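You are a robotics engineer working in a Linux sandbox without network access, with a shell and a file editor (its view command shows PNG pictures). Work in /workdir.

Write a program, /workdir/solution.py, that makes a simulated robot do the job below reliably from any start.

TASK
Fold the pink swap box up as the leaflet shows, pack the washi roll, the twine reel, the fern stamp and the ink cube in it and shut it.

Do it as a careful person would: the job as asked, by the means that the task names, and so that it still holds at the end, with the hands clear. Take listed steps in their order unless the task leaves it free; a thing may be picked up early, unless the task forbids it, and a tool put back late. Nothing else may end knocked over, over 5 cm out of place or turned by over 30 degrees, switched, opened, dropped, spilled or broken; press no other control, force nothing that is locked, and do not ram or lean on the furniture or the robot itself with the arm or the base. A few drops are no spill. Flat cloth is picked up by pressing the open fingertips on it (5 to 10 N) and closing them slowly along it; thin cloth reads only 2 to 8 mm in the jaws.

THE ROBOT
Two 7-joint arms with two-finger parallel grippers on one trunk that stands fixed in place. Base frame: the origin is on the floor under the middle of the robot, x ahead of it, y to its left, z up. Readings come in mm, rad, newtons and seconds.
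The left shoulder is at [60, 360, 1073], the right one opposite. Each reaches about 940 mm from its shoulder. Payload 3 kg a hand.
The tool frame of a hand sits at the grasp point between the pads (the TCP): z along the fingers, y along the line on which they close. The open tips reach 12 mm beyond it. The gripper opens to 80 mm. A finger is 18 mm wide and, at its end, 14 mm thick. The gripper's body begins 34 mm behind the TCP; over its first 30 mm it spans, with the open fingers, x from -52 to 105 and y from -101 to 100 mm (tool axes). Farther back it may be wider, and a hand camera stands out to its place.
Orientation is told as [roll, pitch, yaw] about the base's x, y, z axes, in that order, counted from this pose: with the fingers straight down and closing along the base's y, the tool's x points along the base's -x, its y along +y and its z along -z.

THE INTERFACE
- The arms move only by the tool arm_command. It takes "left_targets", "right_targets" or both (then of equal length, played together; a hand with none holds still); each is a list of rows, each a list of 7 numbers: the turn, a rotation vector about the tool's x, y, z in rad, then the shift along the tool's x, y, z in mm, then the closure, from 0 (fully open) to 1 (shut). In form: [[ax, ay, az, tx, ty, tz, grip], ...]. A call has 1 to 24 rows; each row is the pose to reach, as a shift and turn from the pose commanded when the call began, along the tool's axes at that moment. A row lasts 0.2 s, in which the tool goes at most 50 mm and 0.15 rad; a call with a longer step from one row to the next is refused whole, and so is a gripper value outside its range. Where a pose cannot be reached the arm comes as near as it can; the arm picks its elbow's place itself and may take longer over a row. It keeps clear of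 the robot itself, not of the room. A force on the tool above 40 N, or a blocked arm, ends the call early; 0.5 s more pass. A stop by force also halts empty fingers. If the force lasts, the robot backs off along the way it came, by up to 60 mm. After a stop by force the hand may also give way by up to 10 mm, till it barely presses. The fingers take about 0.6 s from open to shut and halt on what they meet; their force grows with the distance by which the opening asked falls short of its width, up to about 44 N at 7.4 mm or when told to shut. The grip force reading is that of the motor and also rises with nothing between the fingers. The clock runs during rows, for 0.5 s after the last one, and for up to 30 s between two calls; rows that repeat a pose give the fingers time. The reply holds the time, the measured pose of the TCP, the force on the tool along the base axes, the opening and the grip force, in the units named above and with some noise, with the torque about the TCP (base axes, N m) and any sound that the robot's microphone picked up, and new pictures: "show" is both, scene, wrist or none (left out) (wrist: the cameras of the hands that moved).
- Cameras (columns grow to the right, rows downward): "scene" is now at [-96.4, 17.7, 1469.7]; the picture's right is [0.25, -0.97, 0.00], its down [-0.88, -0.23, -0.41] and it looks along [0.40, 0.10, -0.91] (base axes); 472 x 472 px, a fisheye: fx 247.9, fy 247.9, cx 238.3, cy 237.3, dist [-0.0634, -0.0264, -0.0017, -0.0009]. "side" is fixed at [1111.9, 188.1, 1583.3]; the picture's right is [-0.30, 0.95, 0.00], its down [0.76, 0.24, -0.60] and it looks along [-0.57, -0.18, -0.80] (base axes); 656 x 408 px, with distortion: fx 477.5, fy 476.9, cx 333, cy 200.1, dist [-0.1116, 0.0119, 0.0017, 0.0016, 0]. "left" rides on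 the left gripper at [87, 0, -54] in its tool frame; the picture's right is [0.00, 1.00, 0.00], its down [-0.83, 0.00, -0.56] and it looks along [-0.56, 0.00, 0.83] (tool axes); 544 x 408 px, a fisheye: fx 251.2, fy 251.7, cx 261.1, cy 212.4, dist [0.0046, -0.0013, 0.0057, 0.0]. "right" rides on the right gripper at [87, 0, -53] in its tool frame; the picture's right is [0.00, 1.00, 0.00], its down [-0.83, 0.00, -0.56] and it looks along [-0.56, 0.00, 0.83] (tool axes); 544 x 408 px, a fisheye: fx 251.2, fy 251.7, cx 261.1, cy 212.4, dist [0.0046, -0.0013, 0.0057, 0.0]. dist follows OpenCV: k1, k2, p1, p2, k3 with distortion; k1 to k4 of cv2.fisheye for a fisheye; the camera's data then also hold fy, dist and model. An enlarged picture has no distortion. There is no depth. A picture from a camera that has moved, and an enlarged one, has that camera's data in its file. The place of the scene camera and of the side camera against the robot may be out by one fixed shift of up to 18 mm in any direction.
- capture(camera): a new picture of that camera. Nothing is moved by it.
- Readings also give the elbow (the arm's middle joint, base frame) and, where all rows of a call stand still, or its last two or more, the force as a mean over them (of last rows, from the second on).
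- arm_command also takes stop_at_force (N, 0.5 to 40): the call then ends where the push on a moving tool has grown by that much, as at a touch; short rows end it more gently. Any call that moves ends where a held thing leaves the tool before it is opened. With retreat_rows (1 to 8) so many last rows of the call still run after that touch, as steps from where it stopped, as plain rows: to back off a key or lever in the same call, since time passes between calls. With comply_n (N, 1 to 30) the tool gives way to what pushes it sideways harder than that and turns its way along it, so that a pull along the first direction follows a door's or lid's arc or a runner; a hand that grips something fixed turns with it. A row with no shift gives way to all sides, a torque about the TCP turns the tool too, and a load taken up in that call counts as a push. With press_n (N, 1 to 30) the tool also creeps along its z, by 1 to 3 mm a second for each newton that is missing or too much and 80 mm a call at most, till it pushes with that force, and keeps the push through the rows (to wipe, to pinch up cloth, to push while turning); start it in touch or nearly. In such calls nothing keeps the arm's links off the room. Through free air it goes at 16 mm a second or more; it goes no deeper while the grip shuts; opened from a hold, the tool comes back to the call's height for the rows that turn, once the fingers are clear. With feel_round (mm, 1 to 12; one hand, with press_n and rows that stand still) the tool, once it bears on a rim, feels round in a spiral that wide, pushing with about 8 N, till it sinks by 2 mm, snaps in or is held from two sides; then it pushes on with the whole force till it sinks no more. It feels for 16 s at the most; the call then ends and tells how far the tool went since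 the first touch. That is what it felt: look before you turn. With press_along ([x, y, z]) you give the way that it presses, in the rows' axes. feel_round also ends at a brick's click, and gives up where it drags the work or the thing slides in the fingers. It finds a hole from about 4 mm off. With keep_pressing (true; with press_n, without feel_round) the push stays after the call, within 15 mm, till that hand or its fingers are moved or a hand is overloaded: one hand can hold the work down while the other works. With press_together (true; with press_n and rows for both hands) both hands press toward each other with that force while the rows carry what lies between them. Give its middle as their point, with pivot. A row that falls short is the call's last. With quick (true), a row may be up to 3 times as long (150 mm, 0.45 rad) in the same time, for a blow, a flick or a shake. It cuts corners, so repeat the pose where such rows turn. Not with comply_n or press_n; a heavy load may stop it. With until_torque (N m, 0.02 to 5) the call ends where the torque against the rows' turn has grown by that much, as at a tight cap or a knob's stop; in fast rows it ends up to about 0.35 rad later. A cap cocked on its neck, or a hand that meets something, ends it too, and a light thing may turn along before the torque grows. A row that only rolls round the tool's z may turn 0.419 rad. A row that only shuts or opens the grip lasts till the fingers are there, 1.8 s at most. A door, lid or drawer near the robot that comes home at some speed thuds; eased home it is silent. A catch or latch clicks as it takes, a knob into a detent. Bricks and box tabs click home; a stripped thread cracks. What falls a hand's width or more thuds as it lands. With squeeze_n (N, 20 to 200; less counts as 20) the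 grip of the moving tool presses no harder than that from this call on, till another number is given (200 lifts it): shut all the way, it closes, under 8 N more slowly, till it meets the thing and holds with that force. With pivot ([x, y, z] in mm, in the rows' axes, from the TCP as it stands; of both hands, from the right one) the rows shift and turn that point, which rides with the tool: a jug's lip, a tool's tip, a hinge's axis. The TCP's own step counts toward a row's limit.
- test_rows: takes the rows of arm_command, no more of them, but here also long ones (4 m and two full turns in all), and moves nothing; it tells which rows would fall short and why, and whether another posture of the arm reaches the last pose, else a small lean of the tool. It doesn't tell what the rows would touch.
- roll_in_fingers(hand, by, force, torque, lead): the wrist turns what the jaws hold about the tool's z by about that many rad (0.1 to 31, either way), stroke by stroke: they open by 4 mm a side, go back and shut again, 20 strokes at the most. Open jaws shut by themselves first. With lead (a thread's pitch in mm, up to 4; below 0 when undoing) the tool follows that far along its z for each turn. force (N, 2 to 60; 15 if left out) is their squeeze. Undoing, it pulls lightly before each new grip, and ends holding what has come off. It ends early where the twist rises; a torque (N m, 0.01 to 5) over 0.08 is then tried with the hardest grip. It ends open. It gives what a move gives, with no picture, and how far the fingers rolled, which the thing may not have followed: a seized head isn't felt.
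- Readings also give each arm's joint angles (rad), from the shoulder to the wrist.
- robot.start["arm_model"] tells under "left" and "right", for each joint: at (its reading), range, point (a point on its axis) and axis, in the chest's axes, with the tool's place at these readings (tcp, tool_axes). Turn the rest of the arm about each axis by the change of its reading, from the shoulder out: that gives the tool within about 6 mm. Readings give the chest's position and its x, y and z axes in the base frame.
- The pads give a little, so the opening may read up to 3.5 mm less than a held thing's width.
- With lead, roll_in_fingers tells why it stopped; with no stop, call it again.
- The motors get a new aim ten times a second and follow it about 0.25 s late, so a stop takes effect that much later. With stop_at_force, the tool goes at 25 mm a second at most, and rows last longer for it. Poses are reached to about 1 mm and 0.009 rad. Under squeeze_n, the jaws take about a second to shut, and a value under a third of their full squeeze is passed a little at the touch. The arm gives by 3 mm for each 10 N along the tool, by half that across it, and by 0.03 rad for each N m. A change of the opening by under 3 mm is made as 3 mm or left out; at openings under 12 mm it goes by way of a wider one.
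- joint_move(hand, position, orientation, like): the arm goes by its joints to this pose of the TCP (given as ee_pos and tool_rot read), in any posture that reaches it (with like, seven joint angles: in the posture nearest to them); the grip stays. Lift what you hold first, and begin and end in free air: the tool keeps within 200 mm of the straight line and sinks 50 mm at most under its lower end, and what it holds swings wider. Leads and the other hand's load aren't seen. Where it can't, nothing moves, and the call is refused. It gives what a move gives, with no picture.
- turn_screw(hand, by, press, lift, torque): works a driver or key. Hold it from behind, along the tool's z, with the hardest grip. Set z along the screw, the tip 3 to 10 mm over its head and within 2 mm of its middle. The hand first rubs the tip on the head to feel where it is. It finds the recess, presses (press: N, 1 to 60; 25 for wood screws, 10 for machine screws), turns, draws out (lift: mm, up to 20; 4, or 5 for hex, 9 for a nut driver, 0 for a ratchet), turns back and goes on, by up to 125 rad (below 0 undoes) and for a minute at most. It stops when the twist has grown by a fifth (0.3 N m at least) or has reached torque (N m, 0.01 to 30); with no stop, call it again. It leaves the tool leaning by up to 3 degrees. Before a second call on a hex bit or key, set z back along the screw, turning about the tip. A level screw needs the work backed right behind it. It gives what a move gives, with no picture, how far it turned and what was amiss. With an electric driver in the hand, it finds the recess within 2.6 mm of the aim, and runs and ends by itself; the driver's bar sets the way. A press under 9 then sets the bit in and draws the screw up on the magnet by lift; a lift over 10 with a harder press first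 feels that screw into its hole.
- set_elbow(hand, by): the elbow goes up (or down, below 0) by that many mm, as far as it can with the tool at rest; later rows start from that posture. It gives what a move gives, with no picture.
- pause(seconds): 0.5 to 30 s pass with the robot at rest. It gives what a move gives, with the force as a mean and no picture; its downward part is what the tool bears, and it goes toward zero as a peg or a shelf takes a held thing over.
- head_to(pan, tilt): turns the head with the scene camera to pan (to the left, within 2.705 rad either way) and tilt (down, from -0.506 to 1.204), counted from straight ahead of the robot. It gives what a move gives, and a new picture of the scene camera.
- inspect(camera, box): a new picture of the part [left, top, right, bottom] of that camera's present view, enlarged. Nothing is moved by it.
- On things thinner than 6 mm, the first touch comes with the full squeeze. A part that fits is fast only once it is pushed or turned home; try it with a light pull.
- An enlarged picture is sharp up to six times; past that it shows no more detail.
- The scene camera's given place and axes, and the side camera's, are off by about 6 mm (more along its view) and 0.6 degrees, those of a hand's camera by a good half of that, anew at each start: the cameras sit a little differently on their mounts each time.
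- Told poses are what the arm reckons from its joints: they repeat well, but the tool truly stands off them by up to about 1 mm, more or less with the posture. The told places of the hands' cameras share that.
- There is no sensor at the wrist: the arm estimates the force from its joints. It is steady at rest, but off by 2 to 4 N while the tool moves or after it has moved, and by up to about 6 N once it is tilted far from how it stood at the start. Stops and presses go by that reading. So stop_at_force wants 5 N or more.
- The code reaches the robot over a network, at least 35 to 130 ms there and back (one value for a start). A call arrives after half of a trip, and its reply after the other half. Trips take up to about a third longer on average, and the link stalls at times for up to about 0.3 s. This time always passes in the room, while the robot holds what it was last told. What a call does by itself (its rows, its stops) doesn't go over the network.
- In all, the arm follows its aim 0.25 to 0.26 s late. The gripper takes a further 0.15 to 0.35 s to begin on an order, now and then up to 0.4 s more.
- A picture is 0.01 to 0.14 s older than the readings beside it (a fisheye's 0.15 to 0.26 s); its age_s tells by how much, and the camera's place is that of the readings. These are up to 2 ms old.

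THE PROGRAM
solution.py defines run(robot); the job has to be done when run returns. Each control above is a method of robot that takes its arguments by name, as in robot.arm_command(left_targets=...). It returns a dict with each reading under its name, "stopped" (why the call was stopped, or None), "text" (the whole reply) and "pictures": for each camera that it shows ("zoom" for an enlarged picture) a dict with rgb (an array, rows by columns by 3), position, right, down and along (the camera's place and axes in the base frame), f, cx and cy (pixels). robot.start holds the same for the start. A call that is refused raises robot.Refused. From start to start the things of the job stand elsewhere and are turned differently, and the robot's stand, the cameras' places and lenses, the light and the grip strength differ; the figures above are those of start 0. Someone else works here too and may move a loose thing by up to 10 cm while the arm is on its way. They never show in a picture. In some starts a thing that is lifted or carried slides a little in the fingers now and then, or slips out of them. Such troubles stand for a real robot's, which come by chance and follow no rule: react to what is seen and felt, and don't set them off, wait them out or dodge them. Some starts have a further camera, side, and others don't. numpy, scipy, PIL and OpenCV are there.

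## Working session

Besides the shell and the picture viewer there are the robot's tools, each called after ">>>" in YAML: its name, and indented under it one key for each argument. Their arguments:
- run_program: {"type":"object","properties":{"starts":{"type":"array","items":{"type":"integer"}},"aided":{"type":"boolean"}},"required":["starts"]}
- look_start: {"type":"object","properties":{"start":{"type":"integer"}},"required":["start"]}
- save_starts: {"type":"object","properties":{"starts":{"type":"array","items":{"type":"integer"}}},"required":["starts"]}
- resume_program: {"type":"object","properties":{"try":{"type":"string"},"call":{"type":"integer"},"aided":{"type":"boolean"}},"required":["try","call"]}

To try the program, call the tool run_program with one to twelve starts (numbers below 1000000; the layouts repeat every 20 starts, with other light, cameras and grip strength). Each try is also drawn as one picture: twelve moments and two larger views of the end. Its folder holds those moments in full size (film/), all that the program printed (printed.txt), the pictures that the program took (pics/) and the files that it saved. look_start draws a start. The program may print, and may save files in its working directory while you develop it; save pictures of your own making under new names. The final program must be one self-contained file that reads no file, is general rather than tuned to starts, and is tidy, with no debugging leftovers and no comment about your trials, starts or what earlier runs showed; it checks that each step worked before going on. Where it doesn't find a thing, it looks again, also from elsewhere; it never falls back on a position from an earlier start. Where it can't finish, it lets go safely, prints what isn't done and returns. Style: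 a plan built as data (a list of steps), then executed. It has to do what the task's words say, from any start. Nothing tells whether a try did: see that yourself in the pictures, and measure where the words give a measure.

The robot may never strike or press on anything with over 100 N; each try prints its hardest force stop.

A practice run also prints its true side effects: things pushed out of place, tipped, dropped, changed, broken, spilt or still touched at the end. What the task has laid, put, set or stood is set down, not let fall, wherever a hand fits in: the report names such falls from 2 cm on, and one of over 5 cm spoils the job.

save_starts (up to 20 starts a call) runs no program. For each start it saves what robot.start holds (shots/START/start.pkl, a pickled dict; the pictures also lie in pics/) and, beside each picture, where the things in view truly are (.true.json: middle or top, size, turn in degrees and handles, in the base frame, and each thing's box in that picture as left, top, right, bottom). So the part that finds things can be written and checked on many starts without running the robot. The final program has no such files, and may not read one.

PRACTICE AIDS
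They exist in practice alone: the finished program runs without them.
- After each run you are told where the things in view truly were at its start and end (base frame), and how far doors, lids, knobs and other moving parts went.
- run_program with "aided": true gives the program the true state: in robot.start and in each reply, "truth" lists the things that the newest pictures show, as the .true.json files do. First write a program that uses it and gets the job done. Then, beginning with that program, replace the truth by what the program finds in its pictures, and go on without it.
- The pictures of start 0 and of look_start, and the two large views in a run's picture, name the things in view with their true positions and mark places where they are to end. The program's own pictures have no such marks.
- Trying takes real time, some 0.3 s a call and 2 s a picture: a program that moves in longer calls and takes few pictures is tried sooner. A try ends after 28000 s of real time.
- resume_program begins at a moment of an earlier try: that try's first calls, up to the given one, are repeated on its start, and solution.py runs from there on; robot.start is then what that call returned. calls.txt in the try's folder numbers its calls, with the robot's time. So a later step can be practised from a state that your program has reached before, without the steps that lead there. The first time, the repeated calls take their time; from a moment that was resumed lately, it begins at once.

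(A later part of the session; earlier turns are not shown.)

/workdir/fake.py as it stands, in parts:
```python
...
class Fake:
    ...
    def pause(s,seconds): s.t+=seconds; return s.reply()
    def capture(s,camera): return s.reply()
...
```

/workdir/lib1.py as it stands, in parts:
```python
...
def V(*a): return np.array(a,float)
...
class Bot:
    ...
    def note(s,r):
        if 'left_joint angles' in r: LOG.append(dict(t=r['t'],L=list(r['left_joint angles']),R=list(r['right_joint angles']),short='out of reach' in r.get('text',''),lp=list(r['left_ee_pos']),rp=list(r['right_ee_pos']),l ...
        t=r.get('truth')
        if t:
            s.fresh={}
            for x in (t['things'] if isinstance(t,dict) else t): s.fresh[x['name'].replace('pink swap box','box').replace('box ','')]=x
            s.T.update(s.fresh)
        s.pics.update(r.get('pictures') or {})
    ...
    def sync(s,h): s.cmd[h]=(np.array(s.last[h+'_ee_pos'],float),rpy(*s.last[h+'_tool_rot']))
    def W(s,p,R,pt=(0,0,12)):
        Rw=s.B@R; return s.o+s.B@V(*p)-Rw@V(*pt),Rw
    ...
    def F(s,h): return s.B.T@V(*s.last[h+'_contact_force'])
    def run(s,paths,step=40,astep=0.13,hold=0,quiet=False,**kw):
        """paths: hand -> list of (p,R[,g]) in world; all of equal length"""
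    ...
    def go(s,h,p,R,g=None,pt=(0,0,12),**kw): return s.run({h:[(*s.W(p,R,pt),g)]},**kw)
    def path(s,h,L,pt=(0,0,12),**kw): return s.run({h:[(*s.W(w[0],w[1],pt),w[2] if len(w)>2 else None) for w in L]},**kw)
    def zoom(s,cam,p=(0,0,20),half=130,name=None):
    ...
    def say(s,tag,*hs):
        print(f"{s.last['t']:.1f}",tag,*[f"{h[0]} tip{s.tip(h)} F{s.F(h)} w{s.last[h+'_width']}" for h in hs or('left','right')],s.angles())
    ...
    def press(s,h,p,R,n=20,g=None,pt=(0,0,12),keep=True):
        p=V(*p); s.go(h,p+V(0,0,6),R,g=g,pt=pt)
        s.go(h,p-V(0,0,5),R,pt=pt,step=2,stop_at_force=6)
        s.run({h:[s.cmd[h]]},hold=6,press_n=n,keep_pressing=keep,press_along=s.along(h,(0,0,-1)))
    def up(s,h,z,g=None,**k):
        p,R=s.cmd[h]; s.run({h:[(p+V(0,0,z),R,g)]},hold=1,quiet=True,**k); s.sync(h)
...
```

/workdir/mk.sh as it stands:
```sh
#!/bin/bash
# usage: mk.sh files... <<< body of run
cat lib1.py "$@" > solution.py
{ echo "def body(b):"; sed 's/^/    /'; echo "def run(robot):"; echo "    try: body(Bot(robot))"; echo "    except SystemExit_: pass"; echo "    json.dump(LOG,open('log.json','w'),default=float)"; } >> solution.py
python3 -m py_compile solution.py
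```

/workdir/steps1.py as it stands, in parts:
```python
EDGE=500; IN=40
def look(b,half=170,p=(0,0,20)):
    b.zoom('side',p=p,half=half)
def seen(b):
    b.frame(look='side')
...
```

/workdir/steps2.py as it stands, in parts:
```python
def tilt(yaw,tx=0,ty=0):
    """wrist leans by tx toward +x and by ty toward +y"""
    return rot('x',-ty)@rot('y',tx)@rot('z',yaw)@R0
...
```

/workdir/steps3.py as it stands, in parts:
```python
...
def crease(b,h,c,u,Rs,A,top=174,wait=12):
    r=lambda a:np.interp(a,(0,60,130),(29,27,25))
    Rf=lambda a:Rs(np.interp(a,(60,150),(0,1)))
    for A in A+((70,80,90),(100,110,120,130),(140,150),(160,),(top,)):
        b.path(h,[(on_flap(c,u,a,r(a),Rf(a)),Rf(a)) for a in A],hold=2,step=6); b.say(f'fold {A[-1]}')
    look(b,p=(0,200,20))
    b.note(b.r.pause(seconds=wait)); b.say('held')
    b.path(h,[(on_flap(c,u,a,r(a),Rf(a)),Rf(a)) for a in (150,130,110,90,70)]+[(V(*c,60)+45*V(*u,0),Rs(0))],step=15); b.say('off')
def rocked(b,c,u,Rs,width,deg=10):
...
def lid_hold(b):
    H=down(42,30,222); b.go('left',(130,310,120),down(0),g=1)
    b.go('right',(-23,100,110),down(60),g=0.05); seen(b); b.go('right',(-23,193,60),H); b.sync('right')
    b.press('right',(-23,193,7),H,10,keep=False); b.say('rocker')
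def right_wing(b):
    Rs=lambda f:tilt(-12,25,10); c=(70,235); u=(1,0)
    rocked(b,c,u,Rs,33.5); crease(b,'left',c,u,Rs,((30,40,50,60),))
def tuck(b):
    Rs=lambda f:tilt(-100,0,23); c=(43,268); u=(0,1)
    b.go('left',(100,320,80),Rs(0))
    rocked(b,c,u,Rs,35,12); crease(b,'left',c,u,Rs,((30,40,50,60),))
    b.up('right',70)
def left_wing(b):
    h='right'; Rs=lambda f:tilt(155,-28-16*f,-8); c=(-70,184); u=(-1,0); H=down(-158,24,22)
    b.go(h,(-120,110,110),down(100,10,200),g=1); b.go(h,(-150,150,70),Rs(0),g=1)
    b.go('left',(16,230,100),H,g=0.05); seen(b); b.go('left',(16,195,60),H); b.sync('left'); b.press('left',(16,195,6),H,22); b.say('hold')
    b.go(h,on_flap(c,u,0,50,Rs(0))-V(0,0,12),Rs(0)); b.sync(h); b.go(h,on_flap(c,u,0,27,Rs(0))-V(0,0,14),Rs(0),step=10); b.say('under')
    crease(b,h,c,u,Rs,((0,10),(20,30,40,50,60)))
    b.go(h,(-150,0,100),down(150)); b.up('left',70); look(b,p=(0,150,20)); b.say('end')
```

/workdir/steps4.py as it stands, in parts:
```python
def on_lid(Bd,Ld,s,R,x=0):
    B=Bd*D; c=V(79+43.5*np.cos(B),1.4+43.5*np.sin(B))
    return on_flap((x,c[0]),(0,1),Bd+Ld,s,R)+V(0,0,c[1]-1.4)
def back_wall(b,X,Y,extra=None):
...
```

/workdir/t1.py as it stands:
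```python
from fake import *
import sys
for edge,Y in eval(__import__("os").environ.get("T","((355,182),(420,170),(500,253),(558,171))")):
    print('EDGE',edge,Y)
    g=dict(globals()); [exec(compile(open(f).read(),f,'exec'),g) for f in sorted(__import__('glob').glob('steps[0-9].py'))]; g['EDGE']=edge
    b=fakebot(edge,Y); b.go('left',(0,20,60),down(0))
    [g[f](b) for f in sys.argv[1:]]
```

View /workdir/my/sheet.png

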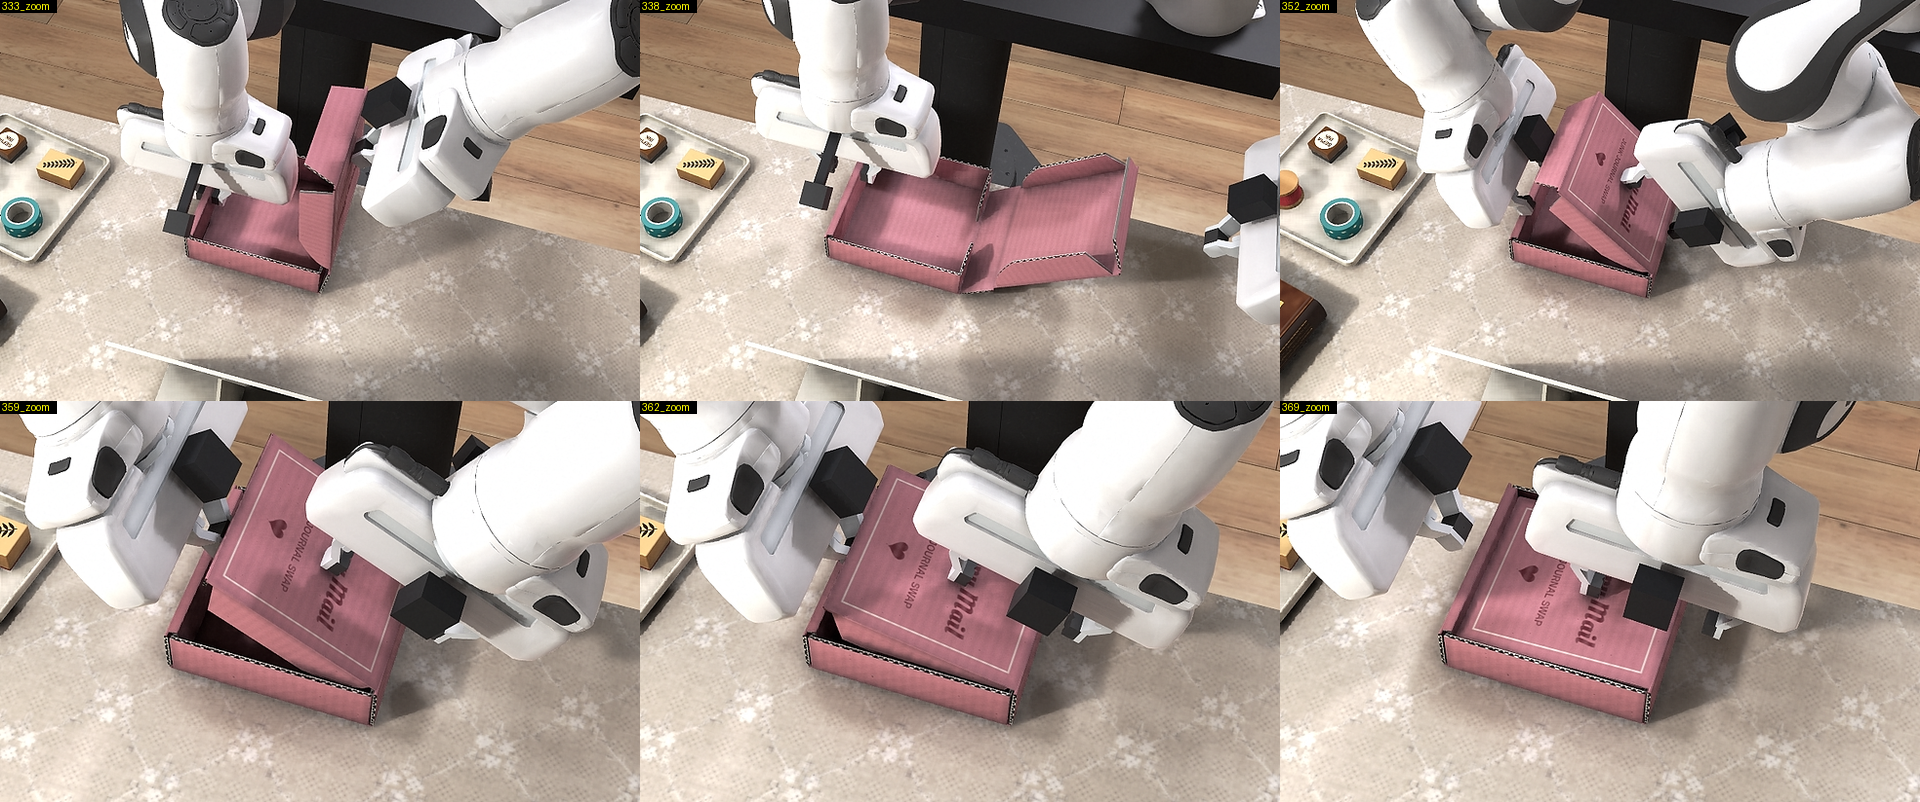

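```bash
cd /workdir && ./mk.sh steps1.py steps2.py steps3.py steps4.py <<'E'
b.mute=('inner','front','ear','top','side'); seen(b); l='left'
b.go('right',(0,-170,100),tilt(90,0,-20))
for z in (3,3,3,5,10,20): b.up(l,z); b.note(b.r.capture(camera='side')); b.say(f'up {z}',l)
for i in range(3): b.r.pause(seconds=10); b.note(b.r.capture(camera='side')); b.say('wait',l)
look(b,150,(0,0,40))
E
```

```text
(no output)
```

>>> resume_program:
  try: "runs/039_start0"
  call: 314
  aided: true

```text
start 0: the program ran to its end; ended at 585 s after 21 calls; force stops 0; side effects: swap box lid is still touched; picture: runs/040_start0/film.png
truly, at the start (base frame, mm): pink swap box middle [646.0, 144.0, 761.0], turned -1.0 degrees; washi roll middle [679.0, -223.0, 774.0], turned -100.0 degrees; pink swap box inside top [646.0, 146.0, 763.0], turned -1.0 degrees; twine reel middle [665.0, -301.0, 779.0], turned -100.0 degrees; fern stamp middle [601.0, -209.0, 775.0], turned -96.0 degrees; ink cube middle [587.0, -287.0, 774.0], turned -105.0 degrees; pink swap box back wall middle [647.0, 245.0, 761.0], turned to -0.0 degrees (shut 90.0, open 0.0); box leaflet middle [855.0, 217.0, 883.0], turned -89.0 degrees; pink swap box right side middle [742.0, 143.0, 761.0], turned to 0.0 degrees (shut 90.0, open 0.0); pink swap box left side middle [551.0, 145.0, 761.0], turned to 0.0 degrees (shut 90.0, open 0.0); pink swap box right back ear middle [743.0, 243.0, 761.0], turned to 0.0 degrees (shut 90.0, open 0.0); pink swap box left back ear middle [552.0, 245.0, 761.0], turned to 0.0 degrees (shut 90.0, open 0.0); pink swap box front wall middle [645.0, 43.0, 761.0], turned to -0.0 degrees (shut 90.0, open 0.0); pink swap box lid middle [648.0, 340.0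, 761.0], turned to 0.0 degrees (shut 90.0, open 0.0); pink swap box wall top middle [645.0, 19.0, 761.0], turned to 0.0 degrees (shut 90.0, open 0.0); pink swap box right lid wing middle [734.0, 342.0, 761.0], turned to 0.0 degrees (shut 90.0, open 0.0)
truly, at the end (base frame, mm): pink swap box middle [588.0, 27.0, 761.0], turned -1.0 degrees; washi roll middle [679.0, -223.0, 774.0], turned -100.0 degrees; twine reel middle [665.0, -301.0, 779.0], turned -100.0 degrees; fern stamp middle [601.0, -209.0, 775.0], turned -96.0 degrees; ink cube middle [587.0, -287.0, 774.0], turned -105.0 degrees; pink swap box lid middle [588.0, 47.0, 841.0], turned to 67.1 degrees (shut 90.0, open 0.0); pink swap box back wall middle [589.0, 109.0, 783.0], turned to 82.7 degrees (shut 90.0, open 0.0); pink swap box right back ear middle [639.0, 102.0, 783.0], turned to 89.0 degrees (shut 90.0, open 0.0); pink swap box left back ear middle [539.0, 104.0, 783.0], turned to 89.0 degrees (shut 90.0, open 0.0); pink swap box left lid wing middle [521.0, 38.0, 829.0], turned to 98.6 degrees (shut 90.0, open 0.0); pink swap box right lid wing middle [656.0, 36.0, 829.0], turned to 96.0 degrees (shut 90.0, open 0.0); pink swap box wall top middle [587.0, -49.0, 805.0], turned to 79.9 degrees (shut 90.0, open 0.0); pink swap box lid flap middle [587.0, -25.0, 864.0], turned to 88.8 degrees (shut 90.0, open 0.0); pink swap box front wall middle [587.0, -52.0, 783.0], turned to 89.4 degrees (shut 90.0, open 0.0); pink swap box right side middle [662.0, 26.0, 783.0], turned to 89.3 degrees (shut 90.0, open 0.0); pink swap box left side middle [514.0, 28.0, 783.0], turned to 89.4 degrees (shut 90.0, open 0.0)
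truly, parts that move: pink swap box back wall turns from 90 (shut) to 0 (open) degrees: -0 at the start, -0 to 90.6 on the way, 82.7 at the end; pink swap box right side turns from 90 (shut) to 0 (open) degrees: 0 at the start, 0 to 89.4 on the way, 89.3 at the end; pink swap box left side turns from 90 (shut) to 0 (open) degrees: 0 at the start, 0 to 89.4 on the way, 89.4 at the end; pink swap box right back ear turns from 90 (shut) to 0 (open) degrees: 0 at the start, 0 to 90.2 on the way, 89 at the end; pink swap box left back ear turns from 90 (shut) to 0 (open) degrees: 0 at the start, 0 to 92 on the way, 89 at the end; pink swap box front wall turns from 90 (shut) to 0 (open) degrees: -0 at the start, -0 to 90.6 on the way, 89.4 at the end; pink swap box lid turns from 90 (shut) to 0 (open) degrees: 0 at the start, -0.3 to 92 on the way, 67.1 at the end; pink swap box wall top turns from 90 (shut) to 0 (open) degrees: 0 at the start, 0 to 80.7 on the way, 79.9 at the end
547.2 up 3 l tip[-0.3 59.7 39.8] F[1.6 0.1 2.5] w79.9 backwall=90.6 Llidwing=98.7 lid=92.0 Rlidwing=96.0 | box [588.0, 39.0, 761.0] -1.0 tilt 0
548.3 up 3 l tip[-0.5 59.4 42.1] F[ 1.  -0.6  0.2] w79.9 backwall=89.1 Llidwing=98.7 lid=91.5 Rlidwing=96.0 | box [588.0, 39.0, 761.0] -1.0 tilt 0
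549.3 up 3 l tip[-0.4 59.8 45.4] F[ 0.9 -0.4 -0.8] w79.9 backwall=87.1 Llidwing=98.7 lid=90.3 Rlidwing=96.0 | box [588.0, 39.0, 761.0] -1.0 tilt 0
550.4 up 5 l tip[-1.  59.9 49.7] F[-0.3 -0.7 -0.9] w79.9 backwall=86.5 Llidwing=98.7 lid=87.1 lidflap=89.9 Rlidwing=96.0 | box [588.0, 39.0, 761.0] -1.0 tilt 0
551.4 up 10 l tip[-0.8 59.9 60. ] F[ 0.1 -0.9  0. ] w79.9 backwall=85.6 Llidwing=98.6 lid=80.1 lidflap=88.8 Rlidwing=96.0 | box [588.0, 37.0, 761.0] -1.0 tilt 0
552.5 up 20 l tip[-0.7 60.  79.6] F[ 0.6  0.4 -1.2] w79.9 backwall=82.7 Llidwing=98.6 lid=67.1 lidflap=88.8 Rlidwing=96.0 | box [588.0, 27.0, 761.0] -1.0 tilt 0
552.5 wait l tip[-0.7 60.  79.6] F[ 0.6  0.4 -1.2] w79.9 backwall=82.7 Llidwing=98.6 lid=67.1 lidflap=88.8 Rlidwing=96.0 | box [588.0, 27.0, 761.0] -1.0 tilt 0
552.5 wait l tip[-0.7 60.  79.6] F[ 0.6  0.4 -1.2] w79.9 backwall=82.7 Llidwing=98.6 lid=67.1 lidflap=88.8 Rlidwing=96.0 | box [588.0, 27.0, 761.0] -1.0 tilt 0
552.5 wait l tip[-0.7 60.  79.6] F[ 0.6  0.4 -1.2] w79.9 backwall=82.7 Llidwing=98.6 lid=67.1 lidflap=88.8 Rlidwing=96.0 | box [588.0, 27.0, 761.0] -1.0 tilt 0
```

```bash
cd /workdir && ./mk.sh steps1.py steps2.py steps3.py steps4.py <<'E'
b.mute=('inner','front','ear','top','side'); seen(b); l='left'; h='right'; G=tilt(90,0,-30); pt=(8,0,12)
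b.go(h,(0,-100,70),G,pt=pt); b.go(h,(0,-58,60),G,pt=pt); b.sync(h)
b.go(h,(0,-58,43),G,pt=pt,step=3,hold=2); b.say('touch')
b.up(l,60); b.go(l,(0,150,120),tilt(0,0,20))
for z in (40,37,34,31,29,27):
    b.go(h,(0,-58,z),G,pt=pt,step=2,hold=3,quiet=True); b.note(b.r.capture(camera='side')); b.say(f'press {z}',h)
    if b.F(h)[2]>30: break
b.zoom('side',p=(0,0,40),half=100)
b.go(h,(0,-58,46),G,pt=pt,step=4,hold=3); b.note(b.r.capture(camera='side')); b.say('ease',h)
b.go(h,(0,-58,60),G,pt=pt,step=4,hold=3); b.note(b.r.capture(camera='side')); b.say('ease',h)
E
```

```text
(no output)
```

>>> resume_program:
  try: "runs/039_start0"
  call: 314
  aided: true

```text
start 0: the program ran to its end; ended at 565 s after 23 calls; force stops 0; side effects: swap box lid is still touched; picture: runs/041_start0/film.png
truly, at the start (base frame, mm): pink swap box middle [646.0, 144.0, 761.0], turned -1.0 degrees; washi roll middle [679.0, -223.0, 774.0], turned -100.0 degrees; pink swap box inside top [646.0, 146.0, 763.0], turned -1.0 degrees; twine reel middle [665.0, -301.0, 779.0], turned -100.0 degrees; fern stamp middle [601.0, -209.0, 775.0], turned -96.0 degrees; ink cube middle [587.0, -287.0, 774.0], turned -105.0 degrees; pink swap box back wall middle [647.0, 245.0, 761.0], turned to -0.0 degrees (shut 90.0, open 0.0); box leaflet middle [855.0, 217.0, 883.0], turned -89.0 degrees; pink swap box right side middle [742.0, 143.0, 761.0], turned to 0.0 degrees (shut 90.0, open 0.0); pink swap box left side middle [551.0, 145.0, 761.0], turned to 0.0 degrees (shut 90.0, open 0.0); pink swap box right back ear middle [743.0, 243.0, 761.0], turned to 0.0 degrees (shut 90.0, open 0.0); pink swap box left back ear middle [552.0, 245.0, 761.0], turned to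 0.0 degrees (shut 90.0, open 0.0); pink swap box front wall middle [645.0, 43.0, 761.0], turned to -0.0 degrees (shut 90.0, open 0.0); pink swap box lid middle [648.0, 340.0, 761.0], turned to 0.0 degrees (shut 90.0, open 0.0); pink swap box wall top middle [645.0, 19.0, 761.0], turned to 0.0 degrees (shut 90.0, open 0.0); pink swap box right lid wing middle [734.0, 342.0, 761.0], turned to 0.0 degrees (shut 90.0, open 0.0)
truly, at the end (base frame, mm): pink swap box middle [588.0, 39.0, 761.0], turned -1.0 degrees; washi roll middle [679.0, -223.0, 774.0], turned -100.0 degrees; pink swap box inside top [588.0, 41.0, 763.0], turned -1.0 degrees; twine reel middle [665.0, -301.0, 779.0], turned -100.0 degrees; fern stamp middle [601.0, -209.0, 775.0], turned -96.0 degrees; ink cube middle [587.0, -287.0, 774.0], turned -105.0 degrees; pink swap box lid flap middle [587.0, -28.0, 802.0], turned to 89.7 degrees (shut 90.0, open 0.0); pink swap box wall top middle [587.0, -37.0, 805.0], turned to 79.9 degrees (shut 90.0, open 0.0); pink swap box inner wall middle [587.0, -33.0, 784.0], turned to 99.0 degrees (shut 90.0, open 0.0); pink swap box front wall middle [587.0, -40.0, 783.0], turned to 89.4 degrees (shut 90.0, open 0.0); pink swap box lid middle [588.0, 47.0, 812.0], turned to 87.7 degrees (shut 90.0, open 0.0); pink swap box right front ear middle [634.0, -37.0, 783.0], turned to 89.5 degrees (shut 90.0, open 0.0); pink swap box left front ear middle [540.0, -36.0, 783.0], turned to 89.5 degrees (shut 90.0, open 0.0); pink swap box right lid wing middle [656.0, 42.0, 796.0], turned to 96.0 degrees (shut 90.0, open 0.0); pink swap box left lid wing middle [521.0, 44.0, 796.0], turned to 98.7 degrees (shut 90.0, open 0.0); pink swap box right side middle [662.0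, 38.0, 783.0], turned to 89.4 degrees (shut 90.0, open 0.0)
truly, parts that move: pink swap box back wall turns from 90 (shut) to 0 (open) degrees: -0 at the start, -0 to 90.6 on the way, 89.3 at the end; pink swap box right side turns from 90 (shut) to 0 (open) degrees: 0 at the start, 0 to 89.4 on the way, 89.4 at the end; pink swap box left side turns from 90 (shut) to 0 (open) degrees: 0 at the start, 0 to 89.5 on the way, 89.5 at the end; pink swap box right back ear turns from 90 (shut) to 0 (open) degrees: 0 at the start, 0 to 90.1 on the way, 90.1 at the end; pink swap box left back ear turns from 90 (shut) to 0 (open) degrees: 0 at the start, 0 to 91.6 on the way, 91.6 at the end; pink swap box front wall turns from 90 (shut) to 0 (open) degrees: -0 at the start, -0 to 89.4 on the way, 89.4 at the end; pink swap box lid turns from 90 (shut) to 0 (open) degrees: 0 at the start, 0 to 93.6 on the way, 87.7 at the end; pink swap box wall top turns from 90 (shut) to 0 (open) degrees: 0 at the start, 0 to 79.9 on the way, 79.9 at the end
549.2 touch l tip[ 0.2 59.8 39.4] F[0.8 1.3 6.4] w79.9 r tip[ -0.8 -50.6  47.2] F[-1.2  0.3  2. ] w0.0 backwall=90.6 Llidwing=98.7 lid=92.0 lidflap=88.5 | box [589.0, 40.0, 761.0] -1.0 tilt 0
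553.1 press 40 r tip[ -0.7 -50.5  44.3] F[-1.1  0.3  3.5] w0.0 Llidwing=98.7 lid=93.2 lidflap=88.5 Rlidwing=96.0 | box [588.0, 40.0, 761.0] -1.0 tilt 0
554.8 press 37 r tip[ -0.7 -50.4  44.1] F[-3.1 -0.3  9.2] w0.0 Llidwing=98.7 lid=93.2 lidflap=88.3 Rlidwing=96.0 | box [588.0, 40.0, 761.0] -1.0 tilt 0
556.4 press 34 r tip[ -0.7 -50.4  43.9] F[-5.3 -1.  15.7] w0.0 Llidwing=98.7 lid=93.3 lidflap=88.2 Rlidwing=96.0 | box [588.0, 40.0, 761.0] -1.0 tilt 0
558.0 press 31 r tip[ -0.7 -50.2  43.8] F[-7.6 -1.5 22.2] w0.0 Llidwing=98.7 lid=93.5 lidflap=88.0 Rlidwing=96.0 | box [588.0, 40.0, 761.0] -1.0 tilt 0
559.5 press 29 r tip[ -0.7 -50.1  43.8] F[-8.4 -0.1 24.5] w0.0 Llidwing=98.7 lid=93.5 lidflap=87.9 Rlidwing=96.0 | box [588.0, 40.0, 761.0] -1.0 tilt 0
560.9 press 27 r tip[ -0.6 -50.1  43.8] F[-9.6 -0.6 28.8] w0.0 Llidwing=98.7 lid=93.6 lidflap=87.9 Rlidwing=96.0 | box [588.0, 40.0, 761.0] -1.0 tilt 0
563.2 ease r tip[ -0.9 -51.   50.6] F[-0.6  0.5  0.7] w0.0 Llidwing=98.7 lid=91.3 lidflap=88.6 Rlidwing=96.0 | box [588.0, 39.0, 761.0] -1.0 tilt 0
565.3 ease r tip[ -0.4 -50.7  64.5] F[-0.1 -0.2 -0.1] w0.0 Llidwing=98.7 lid=87.7 lidflap=89.7 Rlidwing=96.0 | box [588.0, 39.0, 761.0] -1.0 tilt 0
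```

```bash
cd /workdir && python3 - <<'E'
s=open('steps3.py').read()
s=s.replace("""    for A in A+((70,80,90),(100,110,120,130),(140,150),(160,),(top,)):
""","""    for A in A+((70,80,90),)+(((100,110,120,130),(140,150),(160,)) if top>160 else ())+((top,),):
""").replace("for a in (150,130,110,90,70)]+[(V(*c,60)+45*V(*u,0),Rs(0))]","for a in ((150,130,110,90,70) if top>160 else (90,70,50,35))]+[(V(*c,60 if top>160 else 25)+50*V(*u,0),Rs(0))]")
s=s.replace("rocked(b,c,u,Rs,33.5); crease(b,'left',c,u,Rs,((30,40,50,60),))","rocked(b,c,u,Rs,33.5); crease(b,'left',c,u,Rs,((30,40,50,60),),WING,0.5); b.up('left',50)")
s=s.replace("crease(b,h,c,u,Rs,((0,10),(20,30,40,50,60)))","crease(b,h,c,u,Rs,((0,10),(20,30,40,50,60)),WING,0.5)")
s="WING=112\n"+s
open('steps3.py','w').write(s)
E
cat >> steps4.py <<'E'
def lid_xyz(th,x,s,n):
    t=th*D; return V(x,79-s*np.cos(t)+n*np.sin(t),44.9+s*np.sin(t)+n*np.cos(t))
def far_cup(b,th,w,roll,x0=19,s=108,n=1.4):
    t=th*D; R=Rot.from_rotvec(V(0,np.cos(t),-np.sin(t))*roll*D).as_matrix()@tilt(-90,0,th)
    return (*b.W(lid_xyz(th,x0,s,n),R,(0,-w/2,12)),1-w/80)
NEAR=(0,-28,10)
def near_tip(b,th,x,s=108,d=21):
    return (*b.W(lid_xyz(th,-x,s,-d),tilt(*NEAR),(-9,0,12)),1)
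def shut3(b):
    h='right'; H=tilt(90,0,-30); pt=(8,0,12); l='left'; Wk=tilt(-90,0,40); ip=(0,-46.65,12); x=19-6.65
    b.go(l,(52,310,110),Wk,g=0)
    b.go(h,(0,-110,90),H,g=0.3); seen(b); b.go(h,(0,-77,60),H,pt=pt); b.sync(h)
    b.press(h,(0,-77,46),H,15,pt=pt); b.say('hold')
    b.go(l,on_lid(28,0,160,Wk,x),Wk,pt=ip); b.sync(l); b.go(l,on_lid(28,0,130,Wk,x),Wk,pt=ip)
    for A in (((40,0,130),(50,0,130),(60,0,130),(70,0,130),(80,0,130),(90,0,130)),((90,10,130),(90,20,125),(90,30,118),(90,38,112))):
        b.path(l,[(on_lid(*a,Wk,x),Wk) for a in A],step=12,hold=2,pt=ip); b.say(f'shut {A[-1]}')
    b.run({l:[far_cup(b,47,80,0),far_cup(b,47,80,24)]},step=6,hold=1); b.say('cup')
    look(b,220,(0,0,60)); b.up(h,6); b.go(h,(0,-120,70),H); b.go(h,(-110,-110,100),tilt(45,-20,-15),g=1)
    b.run({h:[near_tip(b,47,115)]}); b.sync(h); b.run({h:[near_tip(b,47,90)]}); b.say('let go'); look(b,180,(0,0,60))
    for w,xn in ((68,79),(52,67.5)):
        b.run({l:[far_cup(b,47,w,24)],h:[near_tip(b,47,xn)]},step=3,hold=3); b.say(f'squeeze {w}')
    look(b,180,(0,0,60))
    for A in ((44,41),(38,35),(32,28,24)):
        b.run({l:[far_cup(b,a,52,24) for a in A],h:[near_tip(b,a,67.5) for a in A]},step=4,hold=2); b.say(f'in {A[-1]}')
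    b.run({l:[far_cup(b,24,72,24)],h:[near_tip(b,24,90)]},step=5,hold=2); b.say('release'); look(b,180,(0,0,60))
    b.go(h,(-130,-130,110),tilt(45,-15,-10)); b.run({l:[far_cup(b,24,72,0)]}); b.say('flat')
    for A in ((20,16),(13,10),(7,4),(0,),(-2,)):
        b.run({l:[far_cup(b,a,72,0,x0=np.interp(a,(16,24),(6,19))) for a in A]},step=4,hold=2); b.say(f'down {A[-1]}',l)
    for z in (4,6,20,40): b.up(l,z); b.note(b.r.capture(camera='side')); b.say(f'up {z}',l)
    b.r.pause(seconds=20); b.note(b.r.capture(camera='side')); b.say('later',l); look(b,150,(0,0,40))
E
T='((550,60),(608,56),(550,138),(408,67))' python3 t1.py shut3
```

```text
EDGE 550 60
   shut3:97 left/right gap (46, 'body', 'lbox') err 0 lim (0.6, 'right', 7) low (79, 'left', 'cam')
   shut3:97 left/right gap (41, 'body', 'lbox') err 0 lim (0.44, 'right', 7) low (82, 'left', 'cam')
   shut3:98 left/right gap (46, 'body', 'lbox') err 0 lim (0.39, 'right', 7) low (81, 'left', 'cam')
EDGE 608 56
   shut3:97 left/right gap (46, 'body', 'lbox') err 0 lim (0.64, 'right', 7) low (79, 'left', 'cam')
   shut3:97 left/right gap (41, 'body', 'lbox') err 0 lim (0.56, 'right', 7) low (82, 'left', 'cam')
   shut3:98 left/right gap (46, 'body', 'lbox') err 0 lim (0.51, 'right', 7) low (81, 'left', 'cam')
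EDGE 550 138
   shut3:97 left/right gap (46, 'body', 'lbox') err 0 lim (0.55, 'right', 7) low (79, 'left', 'cam')
   shut3:97 left/right gap (41, 'body', 'lbox') err 0 lim (0.5, 'right', 7) low (82, 'left', 'cam')
   shut3:98 left/right gap (46, 'body', 'lbox') err 0 lim (0.46, 'right', 7) low (81, 'left', 'cam')
EDGE 408 67
   shut3:92 right gap (89, 'body', 'lbox') err 90 lim (0.0, 'right', 6) low (999,)
   shut3:92 right gap (65, 'body', 'lbox') err 89 lim (0.0, 'right', 6) low (999,)
   shut3:94 left/right gap (49, 'body', 'lbox') err 89 lim (0.0, 'right', 6) low (72, 'left', 'cam')
   shut3:94 left/right gap (33, 'body', 'lbox') err 89 lim (0.0, 'right', 6) low (74, 'left', 'cam')
   shut3:97 left/right gap (34, 'body', 'lbox') err 85 lim (0.0, 'right', 6) low (76, 'left', 'cam')
   shut3:97 left/right gap (35, 'body', 'lbox') err 70 lim (0.0, 'right', 6) low (79, 'left', 'cam')
   shut3:97 left/right gap (36, 'body', 'lbox') err 57 lim (0.0, 'right', 6) low (82, 'left', 'cam')
   shut3:98 left/right gap (43, 'body', 'lbox') err 37 lim (0.0, 'right', 6) low (81, 'left', 'cam')
   shut3:99 right gap (77, 'body', 'lbox') err 0 lim (0.02, 'right', 6) low (999,)
   shut3:101 left gap (33, 'fore', 'j6') err 0 lim (0.67, 'left', 4) low (101, 'left', 'cam')
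   shut3:101 left gap (27, 'fore', 'j6') err 0 lim (0.68, 'left', 4) low (103, 'left', 'cam')
   shut3:101 left gap (25, 'fore', 'j6') err 0 lim (0.71, 'left', 4) low (101, 'left', 'body')
   shut3:101 left gap (25, 'fore', 'j6') err 0 lim (0.76, 'left', 4) low (93, 'left', 'body')
   shut3:101 left gap (25, 'fore', 'j6') err 0 lim (0.79, 'left', 4) low (89, 'left', 'body')
   shut3:102 left gap (25, 'fore', 'j6') err 0 lim (0.79, 'left', 4) low (93, 'left', 'body')
   shut3:102 left gap (24, 'fore', 'j6') err 0 lim (0.79, 'left', 4) low (99, 'left', 'body')
   shut3:102 left gap (20, 'fore', 'j6') err 0 lim (0.79, 'left', 4) low (119, 'left', 'body')
   shut3:102 left gap (14, 'j6', 'j6') err 0 lim (0.79, 'left', 4) low (159, 'left', 'body')
```

```bash
cd /workdir && ./mk.sh steps1.py steps2.py steps3.py steps4.py <<'E'
b.mute=('inner','front','ear','top','side'); seen(b); lid_hold(b); right_wing(b); tuck(b); left_wing(b); back_wall(b,EDGE+90,60); b.mute=('inner','front','ear','top'); shut3(b)
E
```

```text
(no output)
```

>>> resume_program:
  try: "runs/033_start0"
  call: 188
  aided: true

```text
start 0: the program ran to its end; ended at 532 s after 126 calls; force stops 0; side effects: swap box lid is still touched; picture: runs/042_start0/film.png
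truly, at the start (base frame, mm): pink swap box middle [646.0, 144.0, 761.0], turned -1.0 degrees; washi roll middle [679.0, -223.0, 774.0], turned -100.0 degrees; pink swap box inside top [646.0, 146.0, 763.0], turned -1.0 degrees; twine reel middle [665.0, -301.0, 779.0], turned -100.0 degrees; fern stamp middle [601.0, -209.0, 775.0], turned -96.0 degrees; ink cube middle [587.0, -287.0, 774.0], turned -105.0 degrees; pink swap box back wall middle [647.0, 245.0, 761.0], turned to -0.0 degrees (shut 90.0, open 0.0); box leaflet middle [855.0, 217.0, 883.0], turned -89.0 degrees; pink swap box right side middle [742.0, 143.0, 761.0], turned to 0.0 degrees (shut 90.0, open 0.0); pink swap box left side middle [551.0, 145.0, 761.0], turned to 0.0 degrees (shut 90.0, open 0.0); pink swap box right back ear middle [743.0, 243.0, 761.0], turned to 0.0 degrees (shut 90.0, open 0.0); pink swap box left back ear middle [552.0, 245.0, 761.0], turned to 0.0 degrees (shut 90.0, open 0.0); pink swap box front wall middle [645.0, 43.0, 761.0], turned to -0.0 degrees (shut 90.0, open 0.0); pink swap box lid middle [648.0, 340.0, 761.0], turned to 0.0 degrees (shut 90.0, open 0.0); pink swap box wall top middle [645.0, 19.0, 761.0], turned to 0.0 degrees (shut 90.0, open 0.0); pink swap box right lid wing middle [734.0, 342.0, 761.0], turned to 0.0 degrees (shut 90.0, open 0.0)
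truly, at the end (base frame, mm): pink swap box middle [532.0, -75.0, 761.0], turned -37.0 degrees; washi roll middle [674.0, -229.0, 774.0], turned -97.0 degrees; pink swap box inside top [533.0, -73.0, 763.0], turned -37.0 degrees; twine reel middle [665.0, -308.0, 779.0], turned -97.0 degrees; fern stamp middle [595.0, -219.0, 775.0], turned -93.0 degrees; ink cube middle [585.0, -299.0, 774.0], turned -102.0 degrees; pink swap box lid middle [583.0, -7.0, 869.0], turned to 48.0 degrees (shut 90.0, open 0.0); pink swap box right lid wing middle [638.0, -66.0, 869.0], turned to 53.4 degrees (shut 90.0, open 0.0); pink swap box wall top middle [486.0, -135.0, 805.0], turned to 79.8 degrees (shut 90.0, open 0.0); pink swap box lid flap middle [562.0, -35.0, 935.0], turned to 94.8 degrees (shut 90.0, open 0.0); pink swap box left side middle [473.0, -30.0, 783.0], turned to 88.7 degrees (shut 90.0, open 0.0); pink swap box left lid wing middle [512.0, 30.0, 869.0], turned to 54.1 degrees (shut 90.0, open 0.0); pink swap box inner wall middle [488.0, -132.0, 784.0], turned to 99.1 degrees (shut 90.0, open 0.0); pink swap box back wall middle [587.0, -2.0, 780.0], turned to 56.4 degrees (shut 90.0, open 0.0); pink swap box front wall middle [484.0, -138.0, 783.0], turned to 89.4 degrees (shut 90.0, open 0.0); pink swap box right back ear middle [618.0, -44.0, 783.0], turned to 87.5 degrees (shut 90.0, open 0.0)
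truly, parts that move: pink swap box back wall turns from 90 (shut) to 0 (open) degrees: -0 at the start, -0.4 to 90.6 on the way, 56.4 at the end; pink swap box right side turns from 90 (shut) to 0 (open) degrees: 0 at the start, 0 to 88.7 on the way, 88.7 at the end; pink swap box left side turns from 90 (shut) to 0 (open) degrees: 0 at the start, 0 to 88.7 on the way, 88.7 at the end; pink swap box right back ear turns from 90 (shut) to 0 (open) degrees: 0 at the start, 0 to 90.1 on the way, 87.5 at the end; pink swap box left back ear turns from 90 (shut) to 0 (open) degrees: 0 at the start, 0 to 92 on the way, 91.6 at the end; pink swap box front wall turns from 90 (shut) to 0 (open) degrees: -0 at the start, -0 to 90.6 on the way, 89.4 at the end; pink swap box lid turns from 90 (shut) to 0 (open) degrees: 0 at the start, -0.3 to 85.9 on the way, 48 at the end; pink swap box wall top turns from 90 (shut) to 0 (open) degrees: 0 at the start, 0 to 80.4 on the way, 79.8 at the end
=52.9 Lside=88.7 lid=53.5 lidflap=94.8 Rlidwing=53.4 Rside=88.7 | box [562.0, -60.0, 762.0] -32.0 tilt 0
493.6 in 24 l tip[ 42.6 -23.3  80.1] F[ 1.7 -1.7 -0.9] w52.2 r tip[-75.7 -28.4  66.1] F[-0.9 -0.5  3.4] w0.0 backwall=31.4 Llidwing=55.3 Lside=88.7 lid=85.9 lidflap=94.8 Rlidwing=53.4 | box [547.0, -61.0, 785.0] -42.0 tilt 18
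495.6 release l tip[ 51.4 -25.4  77.3] F[ 1.6  0.1 -2. ] w72.4 r tip[-98.7 -27.9  66.1] F[ 0.8 -2.2  1.7] w0.0 backwall=32.7 Llidwing=54.8 Lside=88.7 lid=76.3 lidflap=94.8 Rlidwing=53.4 | box [543.0, -63.0, 775.0] -42.0 tilt 7
499.0 flat l tip[ 54.4 -18.9  89.9] F[ 0.  -1.5 -1.3] w72.4 r tip[-129.7 -129.8  109.6] F[0.8 0.6 0.2] w0.0 backwall=52.9 Llidwing=54.2 Lside=88.7 lid=46.0 lidflap=94.8 Rlidwing=53.4 | box [541.0, -65.0, 761.0] -42.0 tilt 0
501.2 down 16 l tip[ 42.1 -25.1  76.1] F[ 0.3 -0.3 -0.5] w72.4 backwall=57.0 Llidwing=54.2 Lside=88.7 lid=48.7 Rlidwing=53.4 | box [539.0, -69.0, 761.0] -40.0 tilt 0
502.9 down 10 l tip[ 41.8 -27.4  64.9] F[ 0.3  0.1 -0.8] w72.4 backwall=59.6 Llidwing=54.2 Lside=88.7 lid=50.9 lidflap=94.8 Rlidwing=53.4 | box [538.0, -69.0, 761.0] -40.0 tilt 0
504.7 down 4 l tip[ 41.6 -28.7  53.7] F[0.8 0.  0.3] w72.4 backwall=62.3 Llidwing=54.2 Lside=88.7 lid=53.2 lidflap=94.8 Rlidwing=53.4 | box [538.0, -71.0, 761.0] -39.0 tilt 0
506.1 down 0 l tip[ 41.6 -29.9  46.1] F[ 1.8  0.2 -1.3] w72.4 backwall=64.6 Llidwing=54.1 Lside=88.7 lid=55.7 lidflap=94.8 | box [537.0, -71.0, 761.0] -39.0 tilt 0
507.2 down -2 l tip[ 41.8 -29.4  42.7] F[ 1.4 -1.  -0.3] w72.4 backwall=65.5 Llidwing=54.1 Lside=88.7 lid=56.7 lidflap=94.8 | box [537.0, -72.0, 761.0] -39.0 tilt 0
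508.2 up 4 l tip[ 41.9 -28.9  46.1] F[ 0.2 -0.6 -0.8] w72.4 backwall=64.8 Llidwing=54.1 Lside=88.7 lid=53.2 lidflap=94.8 | box [535.0, -73.0, 761.0] -38.0 tilt 0
509.3 up 6 l tip[ 41.8 -29.4  52.4] F[ 2.2 -0.1 -0.4] w72.4 backwall=62.9 Llidwing=54.1 Lside=88.7 lid=51.9 lidflap=94.8 Rlidwing=53.4 | box [533.0, -74.0, 761.0] -38.0 tilt 0
510.3 up 20 l tip[ 42.2 -29.1  72.6] F[ 0.5 -0.7 -1.2] w72.4 backwall=59.6 Llidwing=54.1 Lside=88.7 lid=50.0 lidflap=94.8 Rlidwing=53.4 | box [532.0, -75.0, 761.0] -37.0 tilt 0
511.4 up 40 l tip[ 41.6 -29.4 112.3] F[ 0.9 -0.9 -0.2] w72.4 backwall=56.4 Llidwing=54.1 Lside=88.7 lid=48.0 lidflap=94.8 Rlidwing=53.4 | box [532.0, -75.0, 761.0] -37.0 tilt 0
511.4 later l tip[ 41.6 -29.4 112.3] F[ 0.9 -0.9 -0.2] w72.4 backwall=56.4 Llidwing=54.1 Lside=88.7 lid=48.0 lidflap=94.8 Rlidwing=53.4 | box [532.0, -75.0, 761.0] -37.0 tilt 0
```

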